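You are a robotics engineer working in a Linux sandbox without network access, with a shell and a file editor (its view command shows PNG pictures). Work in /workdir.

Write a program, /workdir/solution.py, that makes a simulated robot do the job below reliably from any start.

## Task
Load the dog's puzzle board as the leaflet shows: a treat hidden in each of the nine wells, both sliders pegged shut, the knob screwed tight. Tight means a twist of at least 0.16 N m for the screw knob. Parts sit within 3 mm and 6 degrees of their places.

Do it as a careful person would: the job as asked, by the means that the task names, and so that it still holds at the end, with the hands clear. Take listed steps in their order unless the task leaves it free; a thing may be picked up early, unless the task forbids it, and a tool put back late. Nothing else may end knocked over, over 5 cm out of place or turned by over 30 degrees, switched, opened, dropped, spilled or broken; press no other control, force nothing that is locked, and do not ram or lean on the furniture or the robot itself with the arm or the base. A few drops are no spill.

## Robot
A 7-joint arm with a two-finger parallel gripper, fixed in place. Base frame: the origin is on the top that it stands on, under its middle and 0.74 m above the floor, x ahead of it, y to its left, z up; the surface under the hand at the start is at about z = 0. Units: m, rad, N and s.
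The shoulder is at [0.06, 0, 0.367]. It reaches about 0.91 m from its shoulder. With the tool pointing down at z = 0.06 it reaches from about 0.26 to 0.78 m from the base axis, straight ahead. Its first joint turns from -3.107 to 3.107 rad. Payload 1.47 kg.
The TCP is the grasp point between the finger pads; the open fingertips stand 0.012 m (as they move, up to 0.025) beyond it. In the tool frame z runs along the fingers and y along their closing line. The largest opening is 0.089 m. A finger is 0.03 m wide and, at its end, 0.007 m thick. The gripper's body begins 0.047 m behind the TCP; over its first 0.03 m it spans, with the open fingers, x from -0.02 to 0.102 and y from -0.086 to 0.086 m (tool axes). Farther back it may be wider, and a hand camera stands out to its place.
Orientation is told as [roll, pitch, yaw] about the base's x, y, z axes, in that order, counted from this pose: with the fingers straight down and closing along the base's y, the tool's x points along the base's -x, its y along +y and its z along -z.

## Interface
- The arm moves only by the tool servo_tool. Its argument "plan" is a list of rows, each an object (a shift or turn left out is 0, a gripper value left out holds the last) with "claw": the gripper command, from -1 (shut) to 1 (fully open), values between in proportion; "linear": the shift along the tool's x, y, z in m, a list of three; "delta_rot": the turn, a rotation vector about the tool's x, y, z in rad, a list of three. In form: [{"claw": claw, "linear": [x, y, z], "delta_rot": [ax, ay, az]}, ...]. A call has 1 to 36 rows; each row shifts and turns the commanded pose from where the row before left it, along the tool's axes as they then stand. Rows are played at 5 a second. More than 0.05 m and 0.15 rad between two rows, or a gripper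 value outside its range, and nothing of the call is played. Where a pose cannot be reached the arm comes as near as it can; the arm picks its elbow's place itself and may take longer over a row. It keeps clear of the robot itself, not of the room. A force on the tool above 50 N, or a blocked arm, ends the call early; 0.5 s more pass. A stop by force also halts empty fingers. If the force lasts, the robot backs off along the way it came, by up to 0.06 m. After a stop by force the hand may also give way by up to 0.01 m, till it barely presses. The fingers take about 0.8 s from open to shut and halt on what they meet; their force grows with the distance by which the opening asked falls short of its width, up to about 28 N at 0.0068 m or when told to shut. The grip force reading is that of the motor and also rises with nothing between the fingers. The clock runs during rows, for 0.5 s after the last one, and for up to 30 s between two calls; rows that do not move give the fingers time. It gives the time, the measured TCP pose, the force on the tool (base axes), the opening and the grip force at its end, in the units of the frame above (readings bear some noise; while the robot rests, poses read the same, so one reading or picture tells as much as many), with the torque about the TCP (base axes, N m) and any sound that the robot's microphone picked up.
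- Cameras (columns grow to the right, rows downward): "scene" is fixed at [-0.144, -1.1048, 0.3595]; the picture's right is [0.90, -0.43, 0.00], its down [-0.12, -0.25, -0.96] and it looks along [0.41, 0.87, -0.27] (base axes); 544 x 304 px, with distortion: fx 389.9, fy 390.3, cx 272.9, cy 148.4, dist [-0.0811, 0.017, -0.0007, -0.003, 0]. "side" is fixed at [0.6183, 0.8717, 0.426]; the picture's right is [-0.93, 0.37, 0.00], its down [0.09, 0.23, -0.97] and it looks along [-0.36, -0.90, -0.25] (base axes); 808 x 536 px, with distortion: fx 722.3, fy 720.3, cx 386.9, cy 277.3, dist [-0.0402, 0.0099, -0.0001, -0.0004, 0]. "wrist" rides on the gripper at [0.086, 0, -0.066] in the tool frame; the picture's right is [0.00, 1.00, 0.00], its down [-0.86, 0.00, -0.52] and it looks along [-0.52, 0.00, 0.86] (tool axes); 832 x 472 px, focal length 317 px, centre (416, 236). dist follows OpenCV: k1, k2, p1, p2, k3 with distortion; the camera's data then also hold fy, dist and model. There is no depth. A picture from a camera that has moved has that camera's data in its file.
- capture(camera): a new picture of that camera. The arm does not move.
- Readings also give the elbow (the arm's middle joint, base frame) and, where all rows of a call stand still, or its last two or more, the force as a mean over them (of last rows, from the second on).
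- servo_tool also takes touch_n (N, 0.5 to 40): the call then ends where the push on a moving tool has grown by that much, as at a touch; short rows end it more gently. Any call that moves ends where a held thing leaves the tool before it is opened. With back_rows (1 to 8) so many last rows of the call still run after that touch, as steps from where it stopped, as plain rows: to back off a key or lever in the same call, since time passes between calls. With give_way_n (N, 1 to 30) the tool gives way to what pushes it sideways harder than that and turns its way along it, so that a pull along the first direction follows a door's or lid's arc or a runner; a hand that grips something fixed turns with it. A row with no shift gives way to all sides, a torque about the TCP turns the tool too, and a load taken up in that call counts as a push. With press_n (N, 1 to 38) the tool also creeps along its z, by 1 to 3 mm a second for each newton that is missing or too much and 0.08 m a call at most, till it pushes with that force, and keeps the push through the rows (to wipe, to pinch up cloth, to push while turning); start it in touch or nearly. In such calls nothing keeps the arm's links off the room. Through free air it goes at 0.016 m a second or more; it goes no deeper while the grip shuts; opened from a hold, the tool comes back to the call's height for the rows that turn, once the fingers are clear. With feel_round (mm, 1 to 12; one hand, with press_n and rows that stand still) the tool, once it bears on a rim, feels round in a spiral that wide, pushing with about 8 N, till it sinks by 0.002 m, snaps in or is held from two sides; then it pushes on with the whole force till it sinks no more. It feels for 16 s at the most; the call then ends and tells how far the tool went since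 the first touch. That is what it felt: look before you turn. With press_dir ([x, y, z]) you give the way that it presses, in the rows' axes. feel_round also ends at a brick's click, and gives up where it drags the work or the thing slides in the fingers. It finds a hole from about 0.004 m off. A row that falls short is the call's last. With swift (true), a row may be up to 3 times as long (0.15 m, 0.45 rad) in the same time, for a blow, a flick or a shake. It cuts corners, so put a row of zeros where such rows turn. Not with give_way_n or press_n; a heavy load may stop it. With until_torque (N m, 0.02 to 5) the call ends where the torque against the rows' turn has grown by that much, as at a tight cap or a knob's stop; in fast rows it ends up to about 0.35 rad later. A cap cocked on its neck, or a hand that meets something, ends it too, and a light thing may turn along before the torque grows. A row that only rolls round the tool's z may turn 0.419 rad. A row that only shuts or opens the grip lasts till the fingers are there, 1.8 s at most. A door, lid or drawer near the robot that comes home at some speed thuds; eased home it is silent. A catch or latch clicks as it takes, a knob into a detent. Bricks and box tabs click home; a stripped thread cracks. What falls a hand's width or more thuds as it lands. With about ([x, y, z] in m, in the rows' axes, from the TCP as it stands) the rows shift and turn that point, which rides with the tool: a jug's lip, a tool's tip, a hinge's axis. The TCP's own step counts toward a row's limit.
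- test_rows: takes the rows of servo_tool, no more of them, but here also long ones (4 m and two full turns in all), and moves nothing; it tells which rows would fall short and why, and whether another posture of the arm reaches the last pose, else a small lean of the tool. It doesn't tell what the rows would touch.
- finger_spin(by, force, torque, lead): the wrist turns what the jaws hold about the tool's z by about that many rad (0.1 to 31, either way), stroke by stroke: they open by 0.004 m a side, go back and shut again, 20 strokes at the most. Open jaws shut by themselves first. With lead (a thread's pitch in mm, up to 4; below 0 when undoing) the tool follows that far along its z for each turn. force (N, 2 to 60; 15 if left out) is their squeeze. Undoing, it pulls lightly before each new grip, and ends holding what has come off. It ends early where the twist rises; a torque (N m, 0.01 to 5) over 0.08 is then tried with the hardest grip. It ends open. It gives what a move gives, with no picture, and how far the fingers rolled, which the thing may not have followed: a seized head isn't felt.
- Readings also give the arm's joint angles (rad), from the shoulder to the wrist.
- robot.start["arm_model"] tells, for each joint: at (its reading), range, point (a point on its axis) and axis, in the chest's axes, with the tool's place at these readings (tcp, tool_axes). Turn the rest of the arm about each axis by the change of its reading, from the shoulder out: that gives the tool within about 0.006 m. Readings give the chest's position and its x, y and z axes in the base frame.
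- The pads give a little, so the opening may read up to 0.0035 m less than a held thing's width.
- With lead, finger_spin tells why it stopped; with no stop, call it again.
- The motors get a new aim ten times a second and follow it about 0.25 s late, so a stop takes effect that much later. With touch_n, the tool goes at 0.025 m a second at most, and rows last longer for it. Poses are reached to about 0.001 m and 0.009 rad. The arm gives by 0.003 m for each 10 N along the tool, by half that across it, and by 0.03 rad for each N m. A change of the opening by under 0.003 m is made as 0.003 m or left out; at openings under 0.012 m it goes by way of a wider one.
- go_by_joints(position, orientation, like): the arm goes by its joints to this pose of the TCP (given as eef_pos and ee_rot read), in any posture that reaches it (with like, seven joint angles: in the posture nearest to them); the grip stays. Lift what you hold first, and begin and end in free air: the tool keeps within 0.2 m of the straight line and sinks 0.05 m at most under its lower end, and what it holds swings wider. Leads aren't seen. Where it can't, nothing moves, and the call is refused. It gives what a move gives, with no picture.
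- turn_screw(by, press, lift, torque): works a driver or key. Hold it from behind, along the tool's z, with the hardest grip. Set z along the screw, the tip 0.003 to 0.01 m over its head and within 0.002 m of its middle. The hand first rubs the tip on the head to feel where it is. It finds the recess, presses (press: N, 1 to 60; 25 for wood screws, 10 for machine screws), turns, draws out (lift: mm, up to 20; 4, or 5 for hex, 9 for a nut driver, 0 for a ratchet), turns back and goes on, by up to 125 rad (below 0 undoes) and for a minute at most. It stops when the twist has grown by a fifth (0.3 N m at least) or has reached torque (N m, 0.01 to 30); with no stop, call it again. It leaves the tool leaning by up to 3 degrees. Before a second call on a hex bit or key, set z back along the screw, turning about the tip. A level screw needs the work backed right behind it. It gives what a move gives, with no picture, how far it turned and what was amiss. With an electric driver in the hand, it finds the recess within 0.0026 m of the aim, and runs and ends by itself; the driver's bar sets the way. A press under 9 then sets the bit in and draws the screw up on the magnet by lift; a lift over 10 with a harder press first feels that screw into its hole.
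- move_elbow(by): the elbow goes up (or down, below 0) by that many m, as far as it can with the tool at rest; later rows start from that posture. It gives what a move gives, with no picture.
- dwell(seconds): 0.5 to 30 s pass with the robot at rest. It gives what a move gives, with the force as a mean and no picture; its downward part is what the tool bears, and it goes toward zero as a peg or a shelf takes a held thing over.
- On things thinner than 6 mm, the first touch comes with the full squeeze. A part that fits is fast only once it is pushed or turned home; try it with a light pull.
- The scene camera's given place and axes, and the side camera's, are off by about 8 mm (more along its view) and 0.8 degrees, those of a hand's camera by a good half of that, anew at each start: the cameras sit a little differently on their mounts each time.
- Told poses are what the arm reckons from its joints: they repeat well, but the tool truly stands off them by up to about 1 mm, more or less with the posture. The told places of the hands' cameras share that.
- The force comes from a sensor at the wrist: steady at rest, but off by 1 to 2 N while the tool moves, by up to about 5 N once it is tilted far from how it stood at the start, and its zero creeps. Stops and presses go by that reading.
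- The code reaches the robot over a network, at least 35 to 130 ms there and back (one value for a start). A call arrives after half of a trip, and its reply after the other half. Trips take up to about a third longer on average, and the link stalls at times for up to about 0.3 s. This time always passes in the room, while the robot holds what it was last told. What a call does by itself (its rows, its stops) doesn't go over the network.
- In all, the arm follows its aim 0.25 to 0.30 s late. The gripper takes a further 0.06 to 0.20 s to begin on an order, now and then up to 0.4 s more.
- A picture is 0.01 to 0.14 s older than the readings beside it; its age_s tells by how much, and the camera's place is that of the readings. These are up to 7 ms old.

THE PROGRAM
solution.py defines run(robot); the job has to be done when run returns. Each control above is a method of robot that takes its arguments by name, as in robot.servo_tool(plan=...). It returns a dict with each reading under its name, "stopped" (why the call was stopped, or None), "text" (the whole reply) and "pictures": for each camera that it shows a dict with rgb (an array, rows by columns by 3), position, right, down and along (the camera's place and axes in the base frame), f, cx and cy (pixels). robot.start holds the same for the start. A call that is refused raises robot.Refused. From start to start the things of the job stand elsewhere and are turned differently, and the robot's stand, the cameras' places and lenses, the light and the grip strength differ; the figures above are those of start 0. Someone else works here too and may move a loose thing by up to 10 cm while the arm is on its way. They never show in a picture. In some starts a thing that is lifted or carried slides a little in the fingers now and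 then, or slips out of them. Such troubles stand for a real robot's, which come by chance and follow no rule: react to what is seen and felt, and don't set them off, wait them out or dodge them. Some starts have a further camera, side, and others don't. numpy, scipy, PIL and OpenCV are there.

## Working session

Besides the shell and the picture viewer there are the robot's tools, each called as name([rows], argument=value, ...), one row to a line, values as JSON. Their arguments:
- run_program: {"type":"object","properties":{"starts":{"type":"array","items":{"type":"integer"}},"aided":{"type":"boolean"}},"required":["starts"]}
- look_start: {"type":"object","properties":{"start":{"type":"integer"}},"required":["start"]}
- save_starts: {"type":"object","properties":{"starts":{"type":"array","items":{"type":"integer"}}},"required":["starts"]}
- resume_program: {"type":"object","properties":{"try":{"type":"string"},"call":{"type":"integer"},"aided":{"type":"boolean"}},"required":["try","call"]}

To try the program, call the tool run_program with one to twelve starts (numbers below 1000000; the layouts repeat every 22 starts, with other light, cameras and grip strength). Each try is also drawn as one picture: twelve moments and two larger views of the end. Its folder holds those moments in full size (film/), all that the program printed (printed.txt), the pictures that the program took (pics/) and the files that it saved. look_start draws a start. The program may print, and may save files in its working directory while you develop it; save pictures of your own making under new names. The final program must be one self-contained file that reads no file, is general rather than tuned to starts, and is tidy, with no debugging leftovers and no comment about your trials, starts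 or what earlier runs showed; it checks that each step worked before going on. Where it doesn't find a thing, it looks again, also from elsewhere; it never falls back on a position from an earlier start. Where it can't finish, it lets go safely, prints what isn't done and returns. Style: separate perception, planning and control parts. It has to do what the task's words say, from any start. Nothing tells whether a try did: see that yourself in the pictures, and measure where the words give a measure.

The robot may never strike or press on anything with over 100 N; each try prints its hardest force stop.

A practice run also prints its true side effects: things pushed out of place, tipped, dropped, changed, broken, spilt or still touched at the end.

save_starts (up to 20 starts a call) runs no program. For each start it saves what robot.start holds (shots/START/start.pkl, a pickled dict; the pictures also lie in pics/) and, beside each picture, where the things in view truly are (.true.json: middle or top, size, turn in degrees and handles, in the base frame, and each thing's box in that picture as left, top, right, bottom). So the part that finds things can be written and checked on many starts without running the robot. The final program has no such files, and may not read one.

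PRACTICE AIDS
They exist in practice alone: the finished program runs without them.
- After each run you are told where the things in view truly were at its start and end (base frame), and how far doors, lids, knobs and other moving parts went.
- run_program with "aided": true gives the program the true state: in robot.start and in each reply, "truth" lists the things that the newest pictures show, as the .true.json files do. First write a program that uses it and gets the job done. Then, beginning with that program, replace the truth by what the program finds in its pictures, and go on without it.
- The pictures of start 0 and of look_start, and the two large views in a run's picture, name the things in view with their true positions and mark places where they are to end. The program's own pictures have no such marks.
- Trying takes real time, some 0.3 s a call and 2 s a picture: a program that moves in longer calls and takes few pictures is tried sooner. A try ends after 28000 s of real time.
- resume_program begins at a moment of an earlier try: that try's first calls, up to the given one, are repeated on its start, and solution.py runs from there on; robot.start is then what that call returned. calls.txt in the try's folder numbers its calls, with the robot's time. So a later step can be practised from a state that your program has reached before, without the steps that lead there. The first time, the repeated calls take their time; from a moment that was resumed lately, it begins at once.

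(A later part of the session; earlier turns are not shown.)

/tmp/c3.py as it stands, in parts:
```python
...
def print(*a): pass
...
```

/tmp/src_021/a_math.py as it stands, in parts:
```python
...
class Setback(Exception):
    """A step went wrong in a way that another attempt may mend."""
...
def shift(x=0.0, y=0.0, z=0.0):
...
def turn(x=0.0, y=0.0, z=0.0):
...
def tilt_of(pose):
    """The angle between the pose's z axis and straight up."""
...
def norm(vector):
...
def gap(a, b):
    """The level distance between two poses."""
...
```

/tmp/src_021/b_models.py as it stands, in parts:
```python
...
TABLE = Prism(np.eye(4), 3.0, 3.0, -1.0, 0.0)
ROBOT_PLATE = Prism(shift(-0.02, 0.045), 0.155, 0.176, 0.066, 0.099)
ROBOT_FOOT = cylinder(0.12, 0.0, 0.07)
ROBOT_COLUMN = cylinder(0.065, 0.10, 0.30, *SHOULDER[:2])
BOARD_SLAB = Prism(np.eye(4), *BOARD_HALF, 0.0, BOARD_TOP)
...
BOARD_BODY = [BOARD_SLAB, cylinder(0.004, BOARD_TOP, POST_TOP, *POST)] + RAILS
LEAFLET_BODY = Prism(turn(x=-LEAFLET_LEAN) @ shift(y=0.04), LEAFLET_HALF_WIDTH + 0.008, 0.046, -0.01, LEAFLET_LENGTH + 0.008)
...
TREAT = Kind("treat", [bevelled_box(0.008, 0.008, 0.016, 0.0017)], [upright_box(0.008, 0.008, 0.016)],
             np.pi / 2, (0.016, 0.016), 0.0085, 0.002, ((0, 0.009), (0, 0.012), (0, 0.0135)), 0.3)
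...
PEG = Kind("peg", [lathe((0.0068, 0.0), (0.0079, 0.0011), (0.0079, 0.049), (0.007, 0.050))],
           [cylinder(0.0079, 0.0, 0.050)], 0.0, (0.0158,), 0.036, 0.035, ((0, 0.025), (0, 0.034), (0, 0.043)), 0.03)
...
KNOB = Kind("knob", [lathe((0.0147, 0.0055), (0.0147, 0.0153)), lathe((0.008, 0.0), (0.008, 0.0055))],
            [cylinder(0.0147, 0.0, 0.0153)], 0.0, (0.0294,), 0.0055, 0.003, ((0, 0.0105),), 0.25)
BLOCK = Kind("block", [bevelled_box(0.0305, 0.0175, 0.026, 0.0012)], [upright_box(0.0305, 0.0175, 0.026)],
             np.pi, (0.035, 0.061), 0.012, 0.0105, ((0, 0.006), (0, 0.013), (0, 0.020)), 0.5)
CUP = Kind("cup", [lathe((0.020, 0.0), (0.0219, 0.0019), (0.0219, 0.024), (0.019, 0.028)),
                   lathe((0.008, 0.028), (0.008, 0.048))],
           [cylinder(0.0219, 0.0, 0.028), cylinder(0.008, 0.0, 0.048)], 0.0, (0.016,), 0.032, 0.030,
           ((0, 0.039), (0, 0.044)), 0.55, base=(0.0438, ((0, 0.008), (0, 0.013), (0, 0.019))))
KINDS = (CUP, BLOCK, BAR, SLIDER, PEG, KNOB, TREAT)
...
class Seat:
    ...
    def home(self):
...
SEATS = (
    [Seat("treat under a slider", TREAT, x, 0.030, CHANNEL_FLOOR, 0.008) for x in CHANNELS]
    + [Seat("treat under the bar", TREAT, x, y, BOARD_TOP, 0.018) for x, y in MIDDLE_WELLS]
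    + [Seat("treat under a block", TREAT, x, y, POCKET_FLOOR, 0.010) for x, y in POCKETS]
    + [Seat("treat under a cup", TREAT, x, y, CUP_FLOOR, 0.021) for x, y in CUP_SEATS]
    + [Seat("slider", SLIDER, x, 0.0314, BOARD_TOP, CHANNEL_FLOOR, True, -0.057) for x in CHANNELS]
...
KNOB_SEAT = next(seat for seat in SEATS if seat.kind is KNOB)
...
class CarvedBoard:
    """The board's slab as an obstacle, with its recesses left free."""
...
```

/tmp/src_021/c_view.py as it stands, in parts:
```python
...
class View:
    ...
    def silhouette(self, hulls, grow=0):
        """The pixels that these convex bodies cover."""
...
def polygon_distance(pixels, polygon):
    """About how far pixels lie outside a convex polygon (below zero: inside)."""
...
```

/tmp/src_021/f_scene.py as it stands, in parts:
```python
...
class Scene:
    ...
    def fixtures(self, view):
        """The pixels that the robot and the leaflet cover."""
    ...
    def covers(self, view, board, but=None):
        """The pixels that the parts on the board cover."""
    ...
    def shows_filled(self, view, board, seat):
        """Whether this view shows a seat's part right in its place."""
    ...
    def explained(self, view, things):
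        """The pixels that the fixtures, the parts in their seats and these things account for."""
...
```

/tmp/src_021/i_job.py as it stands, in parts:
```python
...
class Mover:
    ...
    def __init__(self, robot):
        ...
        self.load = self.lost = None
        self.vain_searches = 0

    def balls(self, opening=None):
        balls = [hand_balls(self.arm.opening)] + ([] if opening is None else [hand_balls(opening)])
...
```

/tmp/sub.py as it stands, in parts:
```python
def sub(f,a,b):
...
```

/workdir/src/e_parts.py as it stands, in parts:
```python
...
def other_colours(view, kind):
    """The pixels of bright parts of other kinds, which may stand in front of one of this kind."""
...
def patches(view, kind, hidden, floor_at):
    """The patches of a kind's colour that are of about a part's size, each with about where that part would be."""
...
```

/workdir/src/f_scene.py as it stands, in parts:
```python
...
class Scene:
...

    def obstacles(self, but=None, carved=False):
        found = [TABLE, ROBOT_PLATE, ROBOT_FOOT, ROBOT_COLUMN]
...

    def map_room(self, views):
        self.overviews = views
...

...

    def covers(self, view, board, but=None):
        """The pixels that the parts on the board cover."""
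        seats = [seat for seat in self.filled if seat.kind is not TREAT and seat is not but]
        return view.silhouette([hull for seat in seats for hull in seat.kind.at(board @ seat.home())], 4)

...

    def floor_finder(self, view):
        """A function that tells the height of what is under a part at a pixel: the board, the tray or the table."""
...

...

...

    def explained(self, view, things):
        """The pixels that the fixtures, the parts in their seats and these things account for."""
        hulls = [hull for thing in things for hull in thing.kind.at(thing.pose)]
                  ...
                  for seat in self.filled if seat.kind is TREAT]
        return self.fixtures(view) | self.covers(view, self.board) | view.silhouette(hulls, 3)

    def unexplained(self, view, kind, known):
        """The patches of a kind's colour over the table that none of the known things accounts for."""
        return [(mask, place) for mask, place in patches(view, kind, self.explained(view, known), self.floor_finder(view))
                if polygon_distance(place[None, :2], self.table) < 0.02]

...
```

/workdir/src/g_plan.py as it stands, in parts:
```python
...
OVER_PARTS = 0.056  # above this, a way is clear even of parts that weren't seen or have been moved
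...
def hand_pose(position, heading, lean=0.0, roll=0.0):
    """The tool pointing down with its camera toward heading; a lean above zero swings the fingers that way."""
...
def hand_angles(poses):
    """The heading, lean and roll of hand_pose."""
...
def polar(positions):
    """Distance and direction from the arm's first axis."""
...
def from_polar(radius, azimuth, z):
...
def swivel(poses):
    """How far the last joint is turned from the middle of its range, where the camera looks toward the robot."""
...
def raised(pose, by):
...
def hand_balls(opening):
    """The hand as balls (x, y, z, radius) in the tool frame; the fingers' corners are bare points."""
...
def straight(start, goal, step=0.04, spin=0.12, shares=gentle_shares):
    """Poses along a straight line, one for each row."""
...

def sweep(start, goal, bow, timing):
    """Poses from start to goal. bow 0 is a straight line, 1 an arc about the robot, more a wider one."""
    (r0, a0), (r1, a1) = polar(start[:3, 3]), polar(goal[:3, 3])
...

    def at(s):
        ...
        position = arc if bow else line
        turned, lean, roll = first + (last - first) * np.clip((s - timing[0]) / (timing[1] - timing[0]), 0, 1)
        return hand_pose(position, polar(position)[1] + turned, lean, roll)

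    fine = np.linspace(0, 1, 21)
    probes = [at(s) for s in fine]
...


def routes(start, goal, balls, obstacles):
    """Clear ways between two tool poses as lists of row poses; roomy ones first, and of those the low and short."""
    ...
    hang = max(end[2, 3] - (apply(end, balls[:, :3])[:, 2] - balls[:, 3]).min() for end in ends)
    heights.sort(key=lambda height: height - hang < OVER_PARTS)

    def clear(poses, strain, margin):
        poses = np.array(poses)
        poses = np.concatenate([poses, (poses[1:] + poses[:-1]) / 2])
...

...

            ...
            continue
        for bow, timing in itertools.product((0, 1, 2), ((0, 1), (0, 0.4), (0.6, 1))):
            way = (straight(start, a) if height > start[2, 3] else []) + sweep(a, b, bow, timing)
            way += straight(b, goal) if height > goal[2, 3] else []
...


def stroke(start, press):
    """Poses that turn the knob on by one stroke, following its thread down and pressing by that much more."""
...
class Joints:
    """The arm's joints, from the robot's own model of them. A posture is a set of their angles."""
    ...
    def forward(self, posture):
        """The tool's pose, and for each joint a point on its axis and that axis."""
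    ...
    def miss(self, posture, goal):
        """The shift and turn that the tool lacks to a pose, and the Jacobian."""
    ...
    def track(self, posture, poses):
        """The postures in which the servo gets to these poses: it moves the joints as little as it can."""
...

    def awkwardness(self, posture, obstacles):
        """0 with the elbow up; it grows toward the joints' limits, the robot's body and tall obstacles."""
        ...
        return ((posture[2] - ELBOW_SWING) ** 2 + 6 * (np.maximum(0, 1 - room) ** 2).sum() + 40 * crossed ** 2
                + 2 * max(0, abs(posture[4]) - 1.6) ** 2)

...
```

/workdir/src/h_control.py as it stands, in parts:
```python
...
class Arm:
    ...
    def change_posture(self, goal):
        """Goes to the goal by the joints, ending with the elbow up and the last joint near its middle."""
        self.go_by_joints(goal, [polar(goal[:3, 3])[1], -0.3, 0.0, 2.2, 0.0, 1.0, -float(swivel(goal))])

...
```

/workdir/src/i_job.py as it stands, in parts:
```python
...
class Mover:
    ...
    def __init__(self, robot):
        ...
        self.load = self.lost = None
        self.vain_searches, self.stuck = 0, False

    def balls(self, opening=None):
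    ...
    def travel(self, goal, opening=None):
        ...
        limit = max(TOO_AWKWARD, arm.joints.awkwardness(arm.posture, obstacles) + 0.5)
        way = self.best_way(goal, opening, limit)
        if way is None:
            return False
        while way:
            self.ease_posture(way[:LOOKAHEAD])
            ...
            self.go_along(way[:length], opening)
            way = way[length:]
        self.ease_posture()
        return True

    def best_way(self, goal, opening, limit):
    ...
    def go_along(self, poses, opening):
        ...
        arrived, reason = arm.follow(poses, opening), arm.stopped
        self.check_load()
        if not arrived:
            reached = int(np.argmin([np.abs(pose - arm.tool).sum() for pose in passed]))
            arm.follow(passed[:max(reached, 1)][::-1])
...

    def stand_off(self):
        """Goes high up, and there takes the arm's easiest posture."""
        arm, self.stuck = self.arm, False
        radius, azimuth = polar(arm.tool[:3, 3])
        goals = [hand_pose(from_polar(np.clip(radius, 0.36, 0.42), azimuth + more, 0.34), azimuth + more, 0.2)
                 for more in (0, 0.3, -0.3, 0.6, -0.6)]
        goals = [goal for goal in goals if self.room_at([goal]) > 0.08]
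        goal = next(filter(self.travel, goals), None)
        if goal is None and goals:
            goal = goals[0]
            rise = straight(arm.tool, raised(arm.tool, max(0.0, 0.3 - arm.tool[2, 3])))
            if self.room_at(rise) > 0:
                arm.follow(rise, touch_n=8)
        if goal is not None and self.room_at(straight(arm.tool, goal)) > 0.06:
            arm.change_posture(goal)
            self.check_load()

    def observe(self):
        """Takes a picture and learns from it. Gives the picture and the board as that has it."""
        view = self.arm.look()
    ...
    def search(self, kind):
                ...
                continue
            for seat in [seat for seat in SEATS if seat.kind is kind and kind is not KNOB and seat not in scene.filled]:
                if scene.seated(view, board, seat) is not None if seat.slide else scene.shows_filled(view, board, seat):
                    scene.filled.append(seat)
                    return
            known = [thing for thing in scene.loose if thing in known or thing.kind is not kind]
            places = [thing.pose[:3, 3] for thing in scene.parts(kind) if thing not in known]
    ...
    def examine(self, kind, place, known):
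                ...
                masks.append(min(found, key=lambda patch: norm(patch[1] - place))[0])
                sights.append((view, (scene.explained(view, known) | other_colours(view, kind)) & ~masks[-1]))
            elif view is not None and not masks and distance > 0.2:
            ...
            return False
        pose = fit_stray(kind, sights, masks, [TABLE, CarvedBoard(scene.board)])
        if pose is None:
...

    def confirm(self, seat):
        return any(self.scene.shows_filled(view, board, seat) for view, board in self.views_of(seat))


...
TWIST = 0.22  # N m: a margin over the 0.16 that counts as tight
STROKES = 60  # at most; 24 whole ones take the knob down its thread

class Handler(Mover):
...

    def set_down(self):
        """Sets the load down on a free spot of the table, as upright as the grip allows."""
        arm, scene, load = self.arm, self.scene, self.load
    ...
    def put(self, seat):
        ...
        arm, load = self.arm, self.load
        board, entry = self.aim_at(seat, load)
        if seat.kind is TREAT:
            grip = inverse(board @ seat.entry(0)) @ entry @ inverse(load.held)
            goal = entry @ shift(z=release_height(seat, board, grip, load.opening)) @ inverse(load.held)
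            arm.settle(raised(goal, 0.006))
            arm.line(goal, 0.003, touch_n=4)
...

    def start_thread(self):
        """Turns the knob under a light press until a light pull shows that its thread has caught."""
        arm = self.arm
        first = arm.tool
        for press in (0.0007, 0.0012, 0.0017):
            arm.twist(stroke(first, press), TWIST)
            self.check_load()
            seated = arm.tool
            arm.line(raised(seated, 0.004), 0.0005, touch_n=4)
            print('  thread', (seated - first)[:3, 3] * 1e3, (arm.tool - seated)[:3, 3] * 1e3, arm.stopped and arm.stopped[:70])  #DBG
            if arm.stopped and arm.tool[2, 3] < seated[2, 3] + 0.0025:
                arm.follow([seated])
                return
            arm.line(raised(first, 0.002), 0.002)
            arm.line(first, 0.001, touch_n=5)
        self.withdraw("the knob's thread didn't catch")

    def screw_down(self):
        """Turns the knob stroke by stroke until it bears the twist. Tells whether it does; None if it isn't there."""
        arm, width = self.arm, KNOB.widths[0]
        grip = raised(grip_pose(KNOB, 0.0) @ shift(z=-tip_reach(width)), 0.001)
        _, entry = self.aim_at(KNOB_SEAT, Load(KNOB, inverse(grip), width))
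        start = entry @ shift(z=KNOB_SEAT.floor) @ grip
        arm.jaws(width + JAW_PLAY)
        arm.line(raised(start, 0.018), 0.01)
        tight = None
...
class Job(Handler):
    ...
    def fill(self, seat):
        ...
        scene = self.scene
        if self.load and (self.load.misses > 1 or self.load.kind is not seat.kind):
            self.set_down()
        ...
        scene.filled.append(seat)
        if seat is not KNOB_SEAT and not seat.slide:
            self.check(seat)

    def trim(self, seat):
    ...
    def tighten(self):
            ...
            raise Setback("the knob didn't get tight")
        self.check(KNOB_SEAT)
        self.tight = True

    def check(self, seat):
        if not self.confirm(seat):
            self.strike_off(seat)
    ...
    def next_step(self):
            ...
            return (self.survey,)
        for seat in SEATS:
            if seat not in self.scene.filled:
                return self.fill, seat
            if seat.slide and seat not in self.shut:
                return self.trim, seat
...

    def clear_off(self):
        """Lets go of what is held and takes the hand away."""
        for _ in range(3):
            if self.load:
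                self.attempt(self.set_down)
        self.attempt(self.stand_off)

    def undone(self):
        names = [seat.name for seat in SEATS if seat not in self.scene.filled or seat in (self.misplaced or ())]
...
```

```bash
cd /workdir && rm -rf /tmp/src_024 && cp -r src /tmp/src_024 && cat > /tmp/e1.py <<'EOF'
exec(open('/tmp/sub.py').read())
# routes that straighten the hand while it swivels
sub('g_plan.py','''def sweep(start, goal, bow, timing):
    """Poses from start to goal. bow 0 is a straight line, 1 an arc about the robot, more a wider one."""''','''def sweep(start, goal, bow, timing, upright):
    """Poses from start to goal. bow 0 is a straight line, 1 an arc about the robot, more a wider one.

    timing is the stretch of the way in which the hand turns; upright has it point straight down in the middle of that.
    """''')
sub('g_plan.py','''        turned, lean, roll = first + (last - first) * np.clip((s - timing[0]) / (timing[1] - timing[0]), 0, 1)
        return hand_pose(position, polar(position)[1] + turned, lean, roll)

    fine = np.linspace(0, 1, 21)''','''        share = np.interp(s, timing, (0, 1))
        turned, lean, roll = first + (last - first) * share
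        kept = np.interp(share, (0, 0.3, 0.7, 1), (1, 0, 0, 1)) if upright else 1
        return hand_pose(position, polar(position)[1] + turned, lean * kept, roll * kept)

    fine = np.linspace(0, 1, 21)''')
sub('g_plan.py','''    heights.sort(key=lambda height: height - hang < OVER_PARTS)
''','''    heights.sort(key=lambda height: height - hang < OVER_PARTS)
    swivels_leaning = np.ptp(swivel(ends)) > 1.0 and np.abs(hand_angles(ends)[1]).max() > 0.42
    manners = list(itertools.product((True, False)[not swivels_leaning:], (0, 1, 2), ((0, 1), (0, 0.4), (0.6, 1))))
''')
sub('g_plan.py','''        for bow, timing in itertools.product((0, 1, 2), ((0, 1), (0, 0.4), (0.6, 1))):
            way = (straight(start, a) if height > start[2, 3] else []) + sweep(a, b, bow, timing)''','''        for upright, bow, timing in manners:
            way = (straight(start, a) if height > start[2, 3] else []) + sweep(a, b, bow, timing, upright)''')
sub('g_plan.py','''+ 2 * max(0, abs(posture[4]) - 1.6) ** 2)''','''+ 8 * max(0, abs(posture[4]) - 1.6) ** 2)''')
sub('g_plan.py','''    def awkwardness(self, posture, obstacles):''','''    def easiest(self, pose):
        """The posture for a tool pose that has the elbow up and the wrist unwound."""
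        rough = np.array([polar(pose[:3, 3])[1], -0.3, 0.0, 2.2, 0.0, 1.0, -swivel(pose)])
        return list(self.track(rough, [pose] * 3))[-1]

    def between(self, first, last):
        """The tool's poses while the joints go evenly from one posture to another."""
        return [self.forward(posture)[0] for posture in np.linspace(first, last, 16)]

    def awkwardness(self, posture, obstacles):''')
sub('h_control.py','''        self.go_by_joints(goal, [polar(goal[:3, 3])[1], -0.3, 0.0, 2.2, 0.0, 1.0, -float(swivel(goal))])''','''        self.go_by_joints(goal, self.joints.easiest(goal).tolist())''')

# getting out of an awkward posture
sub('i_job.py','''        way = self.best_way(goal, opening, limit)
        if way is None:
            return False
        while way:''','''        way, self.stuck = self.best_way(goal, opening, limit), True
        if way is None:
            return False
        while way:''')
sub('i_job.py','''            way = way[length:]
        self.ease_posture()
        return True''','''            way = way[length:]
        self.stuck = False
        self.ease_posture()
        return True''')
sub('i_job.py','''            self.check_load()
            self.stuck = True
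''','''            self.check_load()
''')
sub('i_job.py','''        self.vain_searches, self.stuck = 0, False
''','''        self.vain_searches = 0
        self.stuck = False  # the latest journey didn't get to its goal
''')
between('i_job.py','    def stand_off(self):','    def observe(self):','''    def stand_off(self):
        """Goes high up, if need be without turning the hand, and there takes the arm's easiest posture."""
        arm = self.arm
        radius, azimuth = polar(arm.tool[:3, 3])
        spots = [from_polar(np.clip(radius, 0.36, 0.42), azimuth + more, 0.34) for more in (0, 0.3, -0.3, 0.6, -0.6)]
        goals, unturned = ([hand_pose(spot, polar(spot)[1] + turned, lean, roll) for spot in spots]
                           for turned, lean, roll in ((0.0, 0.2, 0.0), (swivel(arm.tool), *hand_angles(arm.tool)[1:])))
        goals, unturned = ([pose for pose in poses if self.room_at([pose]) > 0.08] for poses in (goals, unturned))
        if not any(map(self.travel, goals[:2] + unturned + goals[2:])):
            rise = straight(arm.tool, raised(arm.tool, max(0.0, 0.3 - arm.tool[2, 3])))
            if self.room_at(rise) > 0:
                arm.follow(rise, touch_n=8)
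        self.stuck = False
        for goal in sorted(goals, key=lambda goal: gap(goal, arm.tool)):
            if self.room_at(arm.joints.between(arm.posture, arm.joints.easiest(goal))) > 0.05:
                arm.change_posture(goal)
                return self.check_load()

''')
between('i_job.py','    def clear_off(self):','    def undone(self):','''    def clear_off(self):
        """Lets go of what is held, on a free spot or else on what is under it, and takes the hand away."""
        for action in (self.set_down, self.stand_off, self.set_down, self.lower_and_let_go):
            if self.load:
                self.attempt(action)
        self.attempt(self.stand_off)

''')
sub('i_job.py','''    def set_down(self):
''','''    def lower_and_let_go(self):
        self.arm.line(raised(self.arm.tool, -self.arm.tool[2, 3]), 0.003, touch_n=4)
        self.let_go(-self.arm.tool[:3, 2])

    def set_down(self):
''')

# the knob
sub('i_job.py','''        board, entry = self.aim_at(seat, load)
        if seat.kind is TREAT:''','''        board, entry = self.aim_at(seat, load)
        if seat.kind is KNOB and (norm(load.held[:2, 3]) > 0.0016 or tilt_of(turn(x=np.pi) @ load.held) > 0.05):
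            load.misses = MISSES_IN_ONE_GRIP
            raise Setback("the knob sits off the hand's axis")
        if seat.kind is TREAT:''')
sub('i_job.py','''        if self.load and (self.load.misses > 1 or self.load.kind is not seat.kind):''','''        if self.load and (self.load.misses >= MISSES_IN_ONE_GRIP or self.load.kind is not seat.kind):''')
sub('i_job.py','''STROKES = 60  #''','''MISSES_IN_ONE_GRIP = 2  # after these a part is set down and taken anew
STROKES = 60  #''')
between('i_job.py','    def start_thread(self):','    def screw_down(self):','''    def start_thread(self):
        """Turns the knob under a light press until two pulls show that its thread has caught."""
        arm = self.arm
        first = arm.tool
        for press in (0.0007, 0.0012, 0.0017):
            arm.twist(stroke(first, press), TWIST)
            self.check_load()
            seated = arm.tool
            if all(self.bears_pull(seated, force) for force in (4, 6)):
                return
            arm.line(raised(first, 0.002), 0.002)
            arm.line(first, 0.001, touch_n=5)
        self.withdraw("the knob's thread didn't catch")

    def bears_pull(self, seated, force):
        """Whether the load stays down when it is pulled up with this force. If so, the hand is back where it was."""
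        arm = self.arm
        arm.line(raised(seated, 0.005), 0.0005, touch_n=force)
        print('  thread', (arm.tool - seated)[:3, 3] * 1e3, arm.stopped and arm.stopped[:70])  #DBG
        if not arm.stopped or arm.tool[2, 3] > seated[2, 3] + 0.0025:
            return False
        arm.follow([seated])
        return True

''')
sub('i_job.py','''            for seat in [seat for seat in SEATS if seat.kind is kind and kind is not KNOB and seat not in scene.filled]:
                if scene.seated(view, board, seat) is not None if seat.slide else scene.shows_filled(view, board, seat):
                    scene.filled.append(seat)
                    return
''','''            for seat in SEATS:
                if seat.kind is kind and seat not in scene.filled and scene.shows_entered(view, board, seat):
                    return scene.filled.append(seat)
''')
sub('i_job.py','''(scene.explained(view, known) | other_colours(view, kind))''','''(scene.explained(view, kind, known) | other_colours(view, kind))''')
sub('i_job.py','''[TABLE, CarvedBoard(scene.board)])''','''scene.ground(carved=True))''')
sub('i_job.py','''    def confirm(self, seat):
        return any(self.scene.shows_filled(view, board, seat) for view, board in self.views_of(seat))
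''','''    def confirm(self, seat, shows):
        """Whether one of the pictures of a seat passes this test."""
        return any(shows(view, board, seat) for view, board in self.views_of(seat))
''')
sub('i_job.py','''        if seat is not KNOB_SEAT and not seat.slide:
            self.check(seat)''','''        if not seat.slide:
            self.check(seat, scene.shows_entered)''')
sub('i_job.py','''        self.check(KNOB_SEAT)
''','''        self.check(KNOB_SEAT, self.scene.shows_filled)
''')
sub('i_job.py','''    def check(self, seat):
        if not self.confirm(seat):''','''    def check(self, seat, shows):
        if not self.confirm(seat, shows):''')
sub('i_job.py','''                self.check(seat)
        self.misplaced = [seat for seat in doubtful if seat.kind not in (CUP, BLOCK, PEG) and not self.confirm(seat)]''','''                self.check(seat, scene.shows_filled)
        locked = [seat for seat in doubtful if seat.kind not in (CUP, BLOCK, PEG)]
        self.misplaced = [seat for seat in locked if not self.confirm(seat, scene.shows_filled)]''')
between('f_scene.py','    def obstacles(self, but=None, carved=False):','    def map_room','''    def ground(self, carved=False):
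        """What a part may lie on: the table, the board and the parts in their seats."""
        if self.board is None:
            return [TABLE]
        found = [CarvedBoard(self.board) if carved and body is BOARD_SLAB else body.at(self.board) for body in BOARD_BODY]
        return [TABLE] + found + [body.at(self.board @ seat.home()) for seat in self.filled for body in seat.kind.bodies]

    def obstacles(self, but=None, carved=False):
        found = self.ground(carved) + [ROBOT_PLATE, ROBOT_FOOT, ROBOT_COLUMN]
        found += [] if self.leaflet is None else [LEAFLET_BODY.at(self.leaflet)]
        found += [] if self.wall is None else [self.wall]
        return found + [body.at(t.pose) for t in self.loose if t is not but for body in t.kind.bodies]

''')
sub('f_scene.py','''    def covers(self, view, board, but=None):
        """The pixels that the parts on the board cover."""
        seats = [seat for seat in self.filled if seat.kind is not TREAT and seat is not but]''','''    def covers(self, view, board, kinds=KINDS):
        """The pixels that the parts of these kinds on the board cover."""
        seats = [seat for seat in self.filled if seat.kind is not TREAT and seat.kind in kinds]''')
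sub('f_scene.py','''    def floor_finder(self, view):''','''    def shows_entered(self, view, board, seat):
        """The same, but a slider may be anywhere in its channel and the knob anywhere on its post."""
        if seat.slide:
            return self.seated(view, board, seat) is not None
        heights = (0.007, 0.0105, 0.0035, 0.0) if seat.kind is KNOB else (0.0,)
        return any(self.shows_filled(view, board, replace(seat, floor=seat.floor + height)) for height in heights)

    def floor_finder(self, view):''')
sub('f_scene.py','''    def explained(self, view, things):
        """The pixels that the fixtures, the parts in their seats and these things account for."""''','''    def explained(self, view, kind, things):
        """The pixels that the fixtures, the filled wells, the seated parts of a kind and these things account for."""''')
sub('f_scene.py','''self.fixtures(view) | self.covers(view, self.board) | view.silhouette(hulls, 3)''','''self.fixtures(view) | self.covers(view, self.board, [kind]) | view.silhouette(hulls, 3)''')
sub('f_scene.py','''        return [(mask, place) for mask, place in patches(view, kind, self.explained(view, known), self.floor_finder(view))
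                if polygon_distance(place[None, :2], self.table) < 0.02]''','''        found = patches(view, kind, self.explained(view, kind, known), self.floor_finder(view))
        return [(mask, place) for mask, place in found if polygon_distance(place[None, :2], self.table) < 0.02]''')
EOF
python3 /tmp/e1.py && grep -n "covers(" src/*.py && tools/build.sh && cat runs/024_start141/log.txt | grep -n -A25 "fill ('knob'" | head -70
```

```text
src/f_scene.py:64:    def covers(self, view, board, kinds=KINDS):
src/f_scene.py:74:        board = find_board(view, self.board, lambda pose: hidden | self.covers(view, pose))
src/f_scene.py:122:        return self.fixtures(view) | self.covers(view, self.board, [kind]) | view.silhouette(hulls, 3)
src/f_scene.py:139:        hidden = hidden | self.covers(view, self.board) | view.silhouette([BOARD_SLAB.at(self.board).corners()], 1)
2581 solution.py
117:[309 p59] fill ('knob', 0.0)
118-[315 p60]   take [ 0.181 -0.221 -0.   ] off 0.8 0 swivel/lean -0.03 -0.0 [-1.009, 0.058, -0.037, 3.0, 0.094, 0.087, -0.044]
119-[318 p60]   gripped 0.0289 27.5 [ 0.525 -0.25   0.385]
120-[323 p61]    held knob 0.0 0.89 [-3.119  0.207 -0.133] [-0.06  -0.025  0.056]
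121-[323 p61]   aim [ 0.465  0.128 -0.001] -134.56 swivel 0.74 [0.384, 0.29, -0.065, 2.429, 0.056, 0.421, -0.784]
122-[326 p61]   down [-0.133  0.14   1.227] False [-1.4 -0.9  4.6]
123-[328 p61]   thread [1.6 0.  0. ] [-2.2  0.3  0.7] None
124-[332 p61]   thread [ 0.7 -0.2  0.1] [-0.1  0.7  1.9] None
125-[336 p61]   thread [ 0.6 -0.5  0. ] [-1.2  0.4 -0.9] stopped in row 4: the force on the tool changed by as much as was aske
126-[340 p61] tighten
127-[344 p62]   aim [ 0.466  0.128 -0.   ] -134.56 swivel 0.74 [0.414, 0.291, -0.094, 2.424, 0.061, 0.426, -0.789]
128-[351 p62]   stroke [ 5.676 -0.96   3.878] [-0.724 -3.06   0.478] 0.392 [ 1.3 -1.   0.1] [0.02, 0.01, -0.04] [0.483, 0.374, -0.155, 2.417, 0.143, 0.36, -0.452] stopped in row 8: the held thing left the tool; th
129-[359 p62] Setback: the knob didn't get tight.
130:[359 p62] fill ('knob', 0.0)
131-[486 p90]    stray knob [0.615 0.411 0.02 ] tilt 119 [ 0.19 -0.39 -0.2 ]
132-[528 p102]    stray knob [0.609 0.393 0.011] tilt 72 [ 0.29 -0.67 -0.37]
133-[687 p140] Setback: no knob is in sight.
134:[687 p140] fill ('knob', 0.0)
135-[799 p165]    stray knob [0.631 0.407 0.027] tilt 92 [ 0.29 -0.34 -0.2 ]
136-[843 p177]    stray knob [0.637 0.41  0.027] tilt 95 [ 0.28 -0.41 -0.28]
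137-[948 p205]    stray knob [0.696 0.27  0.005] tilt 103 [ 0.12 -0.34 -1.28]
138-[1082 p239] Setback: no knob is in sight.
139:[1082 p239] fill ('knob', 0.0)
140-[1282 p293]    stray knob [0.61  0.41  0.019] tilt 117 [ 0.22 -0.49 -0.26]
141-[1438 p332] Setback: no knob is in sight.
142:[1438 p332] fill ('knob', 0.0)
143-[1548 p357]    stray knob [0.605 0.411 0.019] tilt 88 [ 0.16 -0.42 -0.32]
144-[1590 p369]    stray knob [0.623 0.398 0.014] tilt 63 [ 0.29 -0.45 -0.22]
145-[1793 p422] Setback: no knob is in sight.
146-[1796 p422] Not done: knob, block, block, cup, cup, cup, tightening the knob, the last look.
```

```bash
cd /workdir && cat > /tmp/k5.py <<'EOF'
exec(open('/workdir/tools/lib.py').read())
np.set_printoptions(precision=2)
J=Joints(pickle.load(open('/workdir/shots/0/start.pkl','rb')))
def pose_of(p,r):
    T=shift(*p);T[:3,:3]=Rotation.from_euler('xyz',r).as_matrix()@np.diag([-1.,1,-1]);return T
for r,n,q,g,o in (('024_start117',304,[-0.805,0.899,-0.01,1.314,0.316,1.461,-2.695],([0.1384,-0.1846,0.0606],[0,0.786,-0.307]),0.05),):
    S=pickle.load(open(f'/workdir/runs/{r}/states.pkl','rb'))[n]; s=scene_of(S); ob=s.obstacles(); q=np.array(q); del S
    for way in itertools.islice(routes(J.forward(q)[0],pose_of(*g),hand_balls(o),ob),0,20,2):
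        t=time.time(); c=J.rehearse(q,way,ob); t=time.time()-t
        raw=list(J.track(q,way))
        print(len(way),'rehearsed %.2f (%.2fs)'%(c,t),'raw %.1f'%max(J.awkwardness(p,ob) for p in raw),raw[-1])
    way=next(routes(J.forward(q)[0],pose_of(*g),hand_balls(o),ob)); p=q
    while way:
        sw=J.best_swing(p,way[:3],ob); p0=[p,*sw][-1]; p,l,c=J.leg(p0,way,ob); way=way[l:]; print('   swing',len(sw),p0,'leg',l,p,round(c,2))
    print('   end',[p,*J.best_swing(p,(),ob)][-1])
for az in (-2,-1,0,1,2):
  for r,z,l in ((0.36,0.34,0.2),(0.42,0.34,0.2),(0.48,0.4,0.3)):
    g=hand_pose(from_polar(r,az,z),az,l); e=J.easiest(g); print(e, norm(J.miss(e,g)[0]).__round__(4))
EOF
python3 /tmp/k5.py; cat > dev.py <<'EOF'
_RESUME=['024_start117','024_start141']
EOF
grep -n "^32[3-6]\|^30[3-5]" runs/024_start117/calls.txt | head; grep -n "^35[7-9]\|^360" runs/024_start141/calls.txt
```

```text
47 rehearsed 0.29 (0.13s) raw 1.0 [-0.53  0.42 -0.27  2.6  -0.32  0.87  2.94]
51 rehearsed 0.50 (0.15s) raw 61.7 [-2.86 -0.72  2.25  2.6   0.35  0.88  2.41]
50 rehearsed 0.30 (0.14s) raw 43.8 [ 0.56  1.08 -1.07  2.55  0.77  1.1   2.07]
47 rehearsed 0.28 (0.08s) raw 50.4 [ 0.55  1.05 -1.06  2.56  0.74  1.07  2.1 ]
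49 rehearsed 0.24 (0.10s) raw 11.9 [-1.08  0.42  0.23  2.58 -0.57  0.96  3.13]
47 rehearsed 7.33 (0.29s) raw 1873.9 [-0.19  0.48 -0.55  2.61  6.16  0.84 -3.51]
48 rehearsed 7.75 (0.25s) raw 1921.4 [-0.14  0.49 -0.59  2.61  6.2   0.84 -3.54]
49 rehearsed 49.11 (0.34s) raw 5637.1 [-1.4   1.67 -2.12 -1.32  4.93 -1.78  0.21]
52 rehearsed 0.36 (0.08s) raw 30.2 [ 0.47  0.93 -1.01  2.57  0.62  0.99  2.19]
50 rehearsed 0.35 (0.15s) raw 3.9 [-0.74  0.41 -0.08  2.59 -0.42  0.9   3.02]
   swing 0 [-0.81  0.9  -0.01  1.31  0.32  1.46 -2.69] leg 20 [-0.13  0.13 -0.64  2.62  0.2   0.42 -0.33] 0.29
   swing 6 [-0.75  0.11 -0.04  2.63  0.01  0.41 -0.19] leg 16 [-1.13 -0.18  0.33  2.95 -0.64  0.53  2.36] 0.23
   swing 4 [-0.74 -0.17 -0.09  2.94 -0.76  0.58  2.44] leg 6 [-0.72  0.09 -0.04  2.71 -0.47  1.    2.9 ] 0.29
   swing 5 [-0.19  0.1  -0.56  2.71 -0.41  0.98  2.85] leg 5 [-0.27  0.46 -0.49  2.61 -0.17  0.84  2.82] 0.24
   end [-0.27  0.46 -0.49  2.61 -0.17  0.84  2.82]
[-2.   -0.54  0.    2.56 -0.    0.92  0.  ] 0.0
[-2.   -0.32  0.    2.39 -0.    0.87  0.  ] 0.0
[-2.   -0.22  0.    2.16 -0.    0.9   0.  ] 0.0
[-1.   -0.54 -0.    2.56 -0.    0.92 -0.  ] 0.0
[-1.   -0.32 -0.    2.39 -0.    0.87 -0.  ] 0.0
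[-1.   -0.22 -0.    2.16 -0.    0.9  -0.  ] 0.0
[-0.   -0.54 -0.    2.56 -0.    0.92 -0.  ] 0.0
[-0.   -0.32 -0.    2.39 -0.    0.87 -0.  ] 0.0
[-0.   -0.22 -0.    2.16 -0.    0.9  -0.  ] 0.0
[ 1.   -0.54 -0.    2.56 -0.    0.92 -0.  ] 0.0
[ 1.   -0.32 -0.    2.39 -0.    0.87 -0.  ] 0.0
[ 1.   -0.22 -0.    2.16 -0.    0.9  -0.  ] 0.0
[ 2.   -0.54  0.    2.56 -0.    0.92  0.  ] 0.0
[ 2.   -0.32  0.    2.39 -0.    0.87  0.  ] 0.0
[ 2.   -0.22  0.    2.16 -0.    0.9   0.  ] 0.0
303:303 409.6 s servo_tool
304:304 409.7 s capture
305:305 415.4 s test_rows
323:323 445.4 s servo_tool
324:324 446.6 s servo_tool
325:325 448.1 s servo_tool
357:357 502.5 s servo_tool
358:358 503.7 s servo_tool
359:359 505.2 s servo_tool
360:360 505.3 s test_rows
```

resume_program(try="024_start117", call=325, aided=true)

```text
start 117: the program ran to its end; ended at 448 s after 0 calls; force stops 0; side effects: dp bar is still touched; picture: runs/025_start117/film.png
truly, at the start (base frame, m): puzzle board middle [0.349, -0.311, 0.031], turned -4.0 degrees; liver treat middle [0.007, -0.45, 0.012], turned -25.0 degrees; liver treat middle [0.051, -0.46, 0.012], turned -8.0 degrees; liver treat middle [0.096, -0.471, 0.012], turned -14.0 degrees; liver treat middle [0.017, -0.405, 0.012], turned -20.0 degrees; liver treat middle [0.062, -0.416, 0.012], turned -3.0 degrees; liver treat middle [0.107, -0.427, 0.012], turned -9.0 degrees; liver treat middle [0.028, -0.36, 0.012], turned -15.0 degrees; liver treat middle [0.073, -0.371, 0.012], turned -21.0 degrees; liver treat middle [0.118, -0.382, 0.012], turned -4.0 degrees; cover cup middle [0.575, -0.1, 0.024], turned 83.0 degrees; cover cup middle [0.644, -0.063, 0.024], turned 104.0 degrees; cover cup middle [0.724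, -0.117, 0.024], turned 121.0 degrees; bone block middle [0.605, -0.269, 0.013], turned 0.0 degrees; bone block middle [0.69, -0.282, 0.013], turned -7.0 degrees; slider lid middle [0.577, -0.449, 0.016], turned -6.0 degrees
truly, at the end (base frame, m): puzzle board middle [0.349, -0.311, 0.031], turned -4.0 degrees; liver treat middle [0.389, -0.38, 0.018], turned 39.0 degrees; liver treat middle [0.224, -0.271, 0.016], turned 88.0 degrees; liver treat middle [0.312, -0.312, 0.026], turned 41.0 degrees; liver treat middle [0.384, -0.316, 0.026], turned 41.0 degrees; liver treat middle [0.3, -0.374, 0.018], turned 25.0 degrees; liver treat middle [0.475, -0.289, 0.016], turned 83.0 degrees; liver treat middle [0.29, -0.24, 0.029], turned 40.0 degrees; liver treat middle [0.416, -0.248, 0.029], turned 56.0 degrees; liver treat middle [0.354, -0.245, 0.029], turned 55.0 degrees; cover cup middle [0.575, -0.1, 0.024], turned 83.0 degrees; cover cup middle [0.644, -0.063, 0.024], turned 104.0 degrees; cover cup middle [0.724, -0.117, 0.024], turned 121.0 degrees; bone block middle [0.605, -0.269, 0.013], turned 0.0 degrees; bone block middle [0.69, -0.282, 0.013], turned -7.0 degrees; slider lid middle [0.477, -0.288, 0.043], turned -94.0 degrees
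Traceback (most recent call last):
  File "solution.py", line 2576, in run
    try: _run(spy)
         ~~~~^^^^^
  File "solution.py", line 2499, in run
    job = Job(robot)
  File "solution.py", line 2543, in _logged_init
    else: raise RuntimeError('no state to resume')
          ^^^^^^^^^^^^^^^^^^^^^^^^^^^^^^^^^^^^^^^^
RuntimeError: no state to resume

real 0 cpu 0
```

resume_program(try="024_start141", call=359, aided=true)

```text
start 141: the program ran to its end; ended at 1038 s after 300 calls; force stops 0; side effects: none; picture: runs/026_start141/film.png
truly, at the start (base frame, m): puzzle board middle [0.465, 0.128, 0.031], turned -135.0 degrees; liver treat middle [0.691, 0.408, 0.012], turned -171.0 degrees; liver treat middle [0.648, 0.392, 0.012], turned -154.0 degrees; liver treat middle [0.605, 0.376, 0.012], turned -160.0 degrees; liver treat middle [0.707, 0.365, 0.012], turned -166.0 degrees; liver treat middle [0.664, 0.349, 0.012], turned -149.0 degrees; liver treat middle [0.621, 0.333, 0.012], turned -155.0 degrees; liver treat middle [0.723, 0.321, 0.012], turned -161.0 degrees; liver treat middle [0.68, 0.305, 0.012], turned -167.0 degrees; liver treat middle [0.637, 0.289, 0.012], turned -150.0 degrees; cover cup middle [0.403, -0.113, 0.024], turned -46.0 degrees; cover cup middle [0.343, -0.155, 0.024], turned -33.0 degrees; cover cup middle [0.37, -0.275, 0.024], turned -23.0 degrees; bone block middle [0.338, -0.06, 0.013], turned -147.0 degrees; bone block middle [0.275, -0.115, 0.013], turned -152.0 degrees; slider lid middle [0.288, 0.019, 0.016], turned -141.0 degrees
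truly, at the end (base frame, m): puzzle board middle [0.461, 0.133, 0.031], turned -134.0 degrees; liver treat middle [0.464, 0.041, 0.029], turned 106.0 degrees; liver treat middle [0.38, 0.149, 0.018], turned 119.0 degrees; liver treat middle [0.484, 0.162, 0.026], turned -164.0 degrees; liver treat middle [0.507, 0.087, 0.029], turned -104.0 degrees; liver treat middle [0.444, 0.213, 0.018], turned 150.0 degrees; liver treat middle [0.393, 0.022, 0.016], turned -179.0 degrees; liver treat middle [0.552, 0.133, 0.029], turned 136.0 degrees; liver treat middle [0.433, 0.11, 0.026], turned -164.0 degrees; liver treat middle [0.571, 0.201, 0.016], turned -136.0 degrees; cover cup middle [0.508, 0.087, 0.05], turned -27.0 degrees; cover cup middle [0.462, 0.041, 0.05], turned 20.0 degrees; cover cup middle [0.553, 0.132, 0.05], turned 36.0 degrees; bone block middle [0.443, 0.213, 0.042], turned -135.0 degrees; bone block middle [0.381, 0.148, 0.042], turned -134.0 degrees; slider lid middle [0.571, 0.201, 0.043], turned 135.0 degrees
[300 p27] Done: the board is loaded.
real 657 cpu 15
```

```bash
cd /workdir && head -60 runs/026_start141/log.txt | cut -c1-220; python3 - <<'EOF'
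import pickle
S=pickle.load(open('/workdir/runs/024_start117/states.pkl','rb'))
print(sorted(S)[-4:], [(S[k]['clock'],S[k]['eef']) for k in sorted(S)[-3:]])
EOF
ls runs/026_start141; cat runs/026_start141/printed.txt | tail -5
```

```text
[0 p-1] fill ('knob', 0.0)
[3 p0]    seat knob [ 0.    1.    0.51 -0.  ] [0. 0.]
[3 p0]    seat knob [0.13 1.   0.58 0.13] [-0.054  3.066]
[3 p0]    seat knob [ 0.    1.    0.52 -0.  ] [0. 0.]
[3 p0]    seat knob [ 0.    1.    0.52 -0.  ] [0. 0.]
[13 p3]    stray knob [0.46  0.136 0.06 ] tilt 64 [0.9  0.61 1.5 ]
[13 p3] fill ('knob', 0.0)
[16 p4]   take [0.46  0.136 0.06 ] off 0.0 0 swivel/lean -0.95 -0.06 [0.281, 0.279, -0.007, 2.349, 0.101, 0.553, 0.848]
[19 p4]   gripped 0.0289 28.1 [ 0.786 -0.616  0.029]
[24 p5]    held knob 0.0 0.95 [-0.011 -0.191  0.479] [-0.277  0.055 -0.16 ]
[26 p5]   set down [0.371 0.31  0.001] 0 lean 1.0470034648938642 1.3534805418001714
[28 p5] fill ('knob', 0.0)
[33 p6]   take [ 0.371  0.309 -0.   ] off 0.4 0 swivel/lean 0.05 -0.0 [0.803, 0.419, -0.019, 2.354, 0.026, 0.37, -0.073]
[36 p6]   gripped 0.03 28.0 [ 0.047 -0.546  0.727]
[40 p7]    held knob 0.0 0.96 [-0.722 -0.107  0.52 ] [-0.071 -0.073  0.174]
[40 p7]   aim [ 0.461  0.133 -0.   ] -134.53 swivel 0.72 [0.387, 0.284, -0.056, 2.431, 0.044, 0.428, -0.754]
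[42 p7]   down [-0.436  0.181  0.516] False [-0.9 -0.5  3.2]
[44 p7]   thread [0.  0.  0.1] stopped in row 9: the force on the tool changed by as much as was aske
[46 p7]   thread [0.  0.  0.1] stopped in row 6: the force on the tool changed by as much as was aske
[50 p8]    seat knob [1.   1.   0.83 0.71] [ 0.141 -0.41 ]
[51 p8] tighten
[55 p9]   aim [ 0.461  0.133 -0.001] -134.54 swivel 0.73 [0.396, 0.283, -0.061, 2.435, 0.035, 0.424, -0.75]
[62 p9]   stroke [-0.047  0.076  0.258] [-0.247  0.776  0.058] 1.577 [-0.4  0.   0.3] [0.09, 0.0, 0.02] [0.707, 0.393, -0.332, 2.414, 0.347, 0.374, 0.595] None
[68 p9]   stroke [ 0.053  0.276 -0.442] [-0.047  0.776 -0.842] 1.571 [ 0.1 -0.3  0.4] [0.08, 0.04, 0.03] [0.703, 0.396, -0.328, 2.414, 0.347, 0.37, 0.592] None
[74 p9]   stroke [-0.047 -0.024  0.558] [-0.247  0.776  0.458] 1.563 [1.3 2.  0. ] [0.04, 0.06, 0.04] [0.693, 0.387, -0.319, 2.419, 0.347, 0.368, 0.586] None
[81 p9]   stroke [ 0.053  0.476 -0.242] [ 0.053  0.776 -0.642] 1.567 [ 0.  -0.2  0.1] [0.07, 0.04, 0.03] [0.703, 0.394, -0.326, 2.414, 0.333, 0.37, 0.602] None
[87 p9]   stroke [-0.347 -0.524  0.358] [-0.647  0.976 -0.242] 1.565 [-1.9  2.4 -0.1] [0.29, -0.06, 0.04] [0.681, 0.391, -0.309, 2.414, 0.347, 0.375, 0.578] None
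[92 p9]   stroke [-0.347 -0.424 -0.942] [-0.947  0.976 -1.442] 1.572 [-1.9  2.4  0.1] [0.11, 0.05, 0.05] [0.693, 0.394, -0.318, 2.416, 0.346, 0.368, 0.599] None
[99 p9]   stroke [ 0.053  0.476 -0.542] [ 0.353  0.376 -0.942] 1.57 [ 0.2 -0.4  0.3] [0.04, 0.03, 0.04] [0.688, 0.394, -0.316, 2.41, 0.337, 0.377, 0.595] None
[106 p9]   stroke [0.153 0.376 0.558] [0.053 0.676 0.258] 1.578 [-2.3  0.7  0.7] [0.05, 0.08, 0.04] [0.696, 0.391, -0.323, 2.414, 0.33, 0.375, 0.607] None
[111 p9]   stroke [-0.247 -0.024  0.558] [-0.447  0.876  0.258] 1.568 [1.  2.2 2.4] [0.04, 0.1, 0.04] [0.7, 0.389, -0.325, 2.417, 0.333, 0.368, 0.6] None
[116 p9]   stroke [-0.447 -0.024  0.558] [-0.747  0.776 -0.042] 1.567 [-0.9  1.2  3.3] [0.05, 0.07, 0.03] [0.682, 0.387, -0.309, 2.417, 0.339, 0.372, 0.586] None
[123 p9]   stroke [-0.547 -0.524  0.358] [-0.947  1.176  0.158] 1.566 [-1.4  2.7  0.1] [0.05, 0.11, 0.04] [0.681, 0.387, -0.307, 2.416, 0.328, 0.374, 0.6] None
[128 p9]   stroke [-0.247 -0.224 -0.342] [-1.147  1.076 -0.842] 1.568 [-1.9  2.6  0.5] [-0.07, 0.2, 0.04] [0.679, 0.389, -0.304, 2.419, 0.325, 0.363, 0.613] None
[133 p9]   stroke [-0.247 -0.024  0.558] [-0.347  0.776  0.158] 1.571 [-1.9  1.   0.2] [0.08, 0.11, 0.04] [0.702, 0.393, -0.328, 2.412, 0.349, 0.38, 0.581] None
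[138 p9]   stroke [-0.547 -0.324 -0.442] [-0.747  0.976 -0.842] 1.569 [-3.3  1.9  0.5] [0.07, 0.12, 0.04] [0.693, 0.393, -0.318, 2.416, 0.349, 0.374, 0.583] None
[145 p9]   stroke [ 0.053  0.476 -0.442] [-0.047  0.576 -0.842] 1.563 [ 0.3 -0.7  0.2] [0.08, 0.06, 0.03] [0.698, 0.394, -0.323, 2.414, 0.34, 0.372, 0.592] None
[150 p9]   stroke [-0.347 -0.224  0.458] [-0.647  0.976 -0.042] 1.567 [-1.8  1.7  0.3] [0.08, 0.11, 0.04] [0.689, 0.389, -0.316, 2.417, 0.349, 0.37, 0.588] None
[155 p9]   stroke [-0.447 -0.224  0.658] [-0.847  1.176  0.058] 1.564 [-1.1  2.5 -0.1] [0.04, 0.12, 0.04] [0.686, 0.389, -0.312, 2.416, 0.337, 0.374, 0.595] None
[161 p9]   stroke [-0.247 -0.224 -0.142] [-0.847  1.076 -0.542] 1.575 [-1.3  2.6 -0.1] [0.2, 0.07, 0.04] [0.689, 0.393, -0.314, 2.416, 0.332, 0.372, 0.6] None
[166 p9]   stroke [-0.447 -0.224  0.458] [-0.447  0.776 -0.142] 1.574 [-1.3  2.5  0.5] [0.04, 0.13, 0.04] [0.684, 0.389, -0.312, 2.416, 0.342, 0.372, 0.592] None
[171 p9]   stroke [-0.047  0.176 -0.042] [-0.147  0.576 -0.342] 1.571 [0.7 0.  0. ] [0.23, 0.04, 0.03] [0.675, 0.391, -0.305, 2.414, 0.335, 0.374, 0.595] None
[178 p9]   stroke [-0.147 -0.124  0.158] [-0.547  1.076  0.058] 1.575 [ 1.1 -0.5  0.3] [0.03, 0.1, 0.02] [0.689, 0.389, -0.314, 2.416, 0.325, 0.372, 0.606] None
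[184 p9]   stroke [-0.147  0.576 -0.242] [-0.147  0.576 -0.642] 1.57 [0.2 0.3 0.1] [0.0, 0.1, 0.02] [0.679, 0.393, -0.307, 2.414, 0.332, 0.368, 0.6] None
[189 p9]   stroke [-0.247 -0.024 -0.042] [-0.247  0.776 -0.742] 1.567 [-0.1  3.3  0.2] [-0.02, 0.12, 0.16] [0.684, 0.393, -0.312, 2.41, 0.325, 0.379, 0.606] None
[196 p9]   stroke [-0.147 -0.324 -0.242] [-0.247 -0.324 -0.242] 0.067 [0.8 0.3 0.1] [0.0, 0.12, -0.24] [0.36, 0.368, -0.028, 2.423, 0.042, 0.354, -0.691] stopped in row 3: the torque grew by the amount as
[201 p9]   stroke [-0.247  0.076 -0.242] [-0.247  0.176 -0.242] 0.051 [0.6 0.  0. ] [0.04, 0.11, 0.02] [0.356, 0.367, -0.024, 2.424, 0.033, 0.351, -0.702] stopped in row 6: the torque grew by the amount as
[204 p10]    seat knob [0.97 1.   0.81 1.78] [0.31  0.064]
[204 p10] fill ('block', -0.045)
[207 p11]   take [ 0.338 -0.06   0.   ] off 1.2 0 swivel/lean 0.79 -0.15 [0.166, 0.124, -0.326, 2.798, -0.192, 0.34, -0.559]
[210 p11]   gripped 0.0347 27.7 [ 0.151  0.387 -0.265]
[216 p12]    held block 0.0 1.0 [ 0.426 -0.017  0.073] [ 0.024 -0.105  0.173]
[216 p12]   aim [ 0.461  0.133 -0.   ] -134.48 swivel 0.28 [0.607, 0.433, -0.084, 2.222, -0.005, 0.627, -0.258]
[218 p12]   down [0.411 0.19  0.569] False [ 0.9 -0.2  1.8]
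[221 p13]    seat block [ 0.99  1.    0.98 -0.05] [-0.154 -0.084]
[221 p13] fill ('block', 0.045)
[225 p14]   take [ 0.275 -0.115  0.   ] off 0.5 0 swivel/lean 0.95 -0.3 [-0.105, 0.079, -0.265, 2.84, -0.461, 0.466, -0.415]
[228 p14]   gripped 0.0347 28.2 [-0.554 -0.711 -0.555]
[233 p15]    held block 0.17 0.87 [ 1.278 -0.129  3.578] [-0.018  0.053 -0.067]
[233 p15]   aim [ 0.46   0.133 -0.   ] -134.53 swivel 0.36 [0.637, 0.33, -0.147, 2.393, -0.066, 0.71, -0.255]
[321, 322, 323, 324] [(443.4, array([ 0.1204, -0.179 ,  0.0407])), (445.4, array([ 0.1097, -0.1751,  0.0281])), (446.6, array([ 0.1098, -0.1751,  0.0283]))]
calls.txt
film
film.png
log.txt
moves.pkl
pics
printed.txt
solution.py
states.pkl
trace.txt
views.pkl
[300 p27] Done: the board is loaded.
real 657 cpu 15
```

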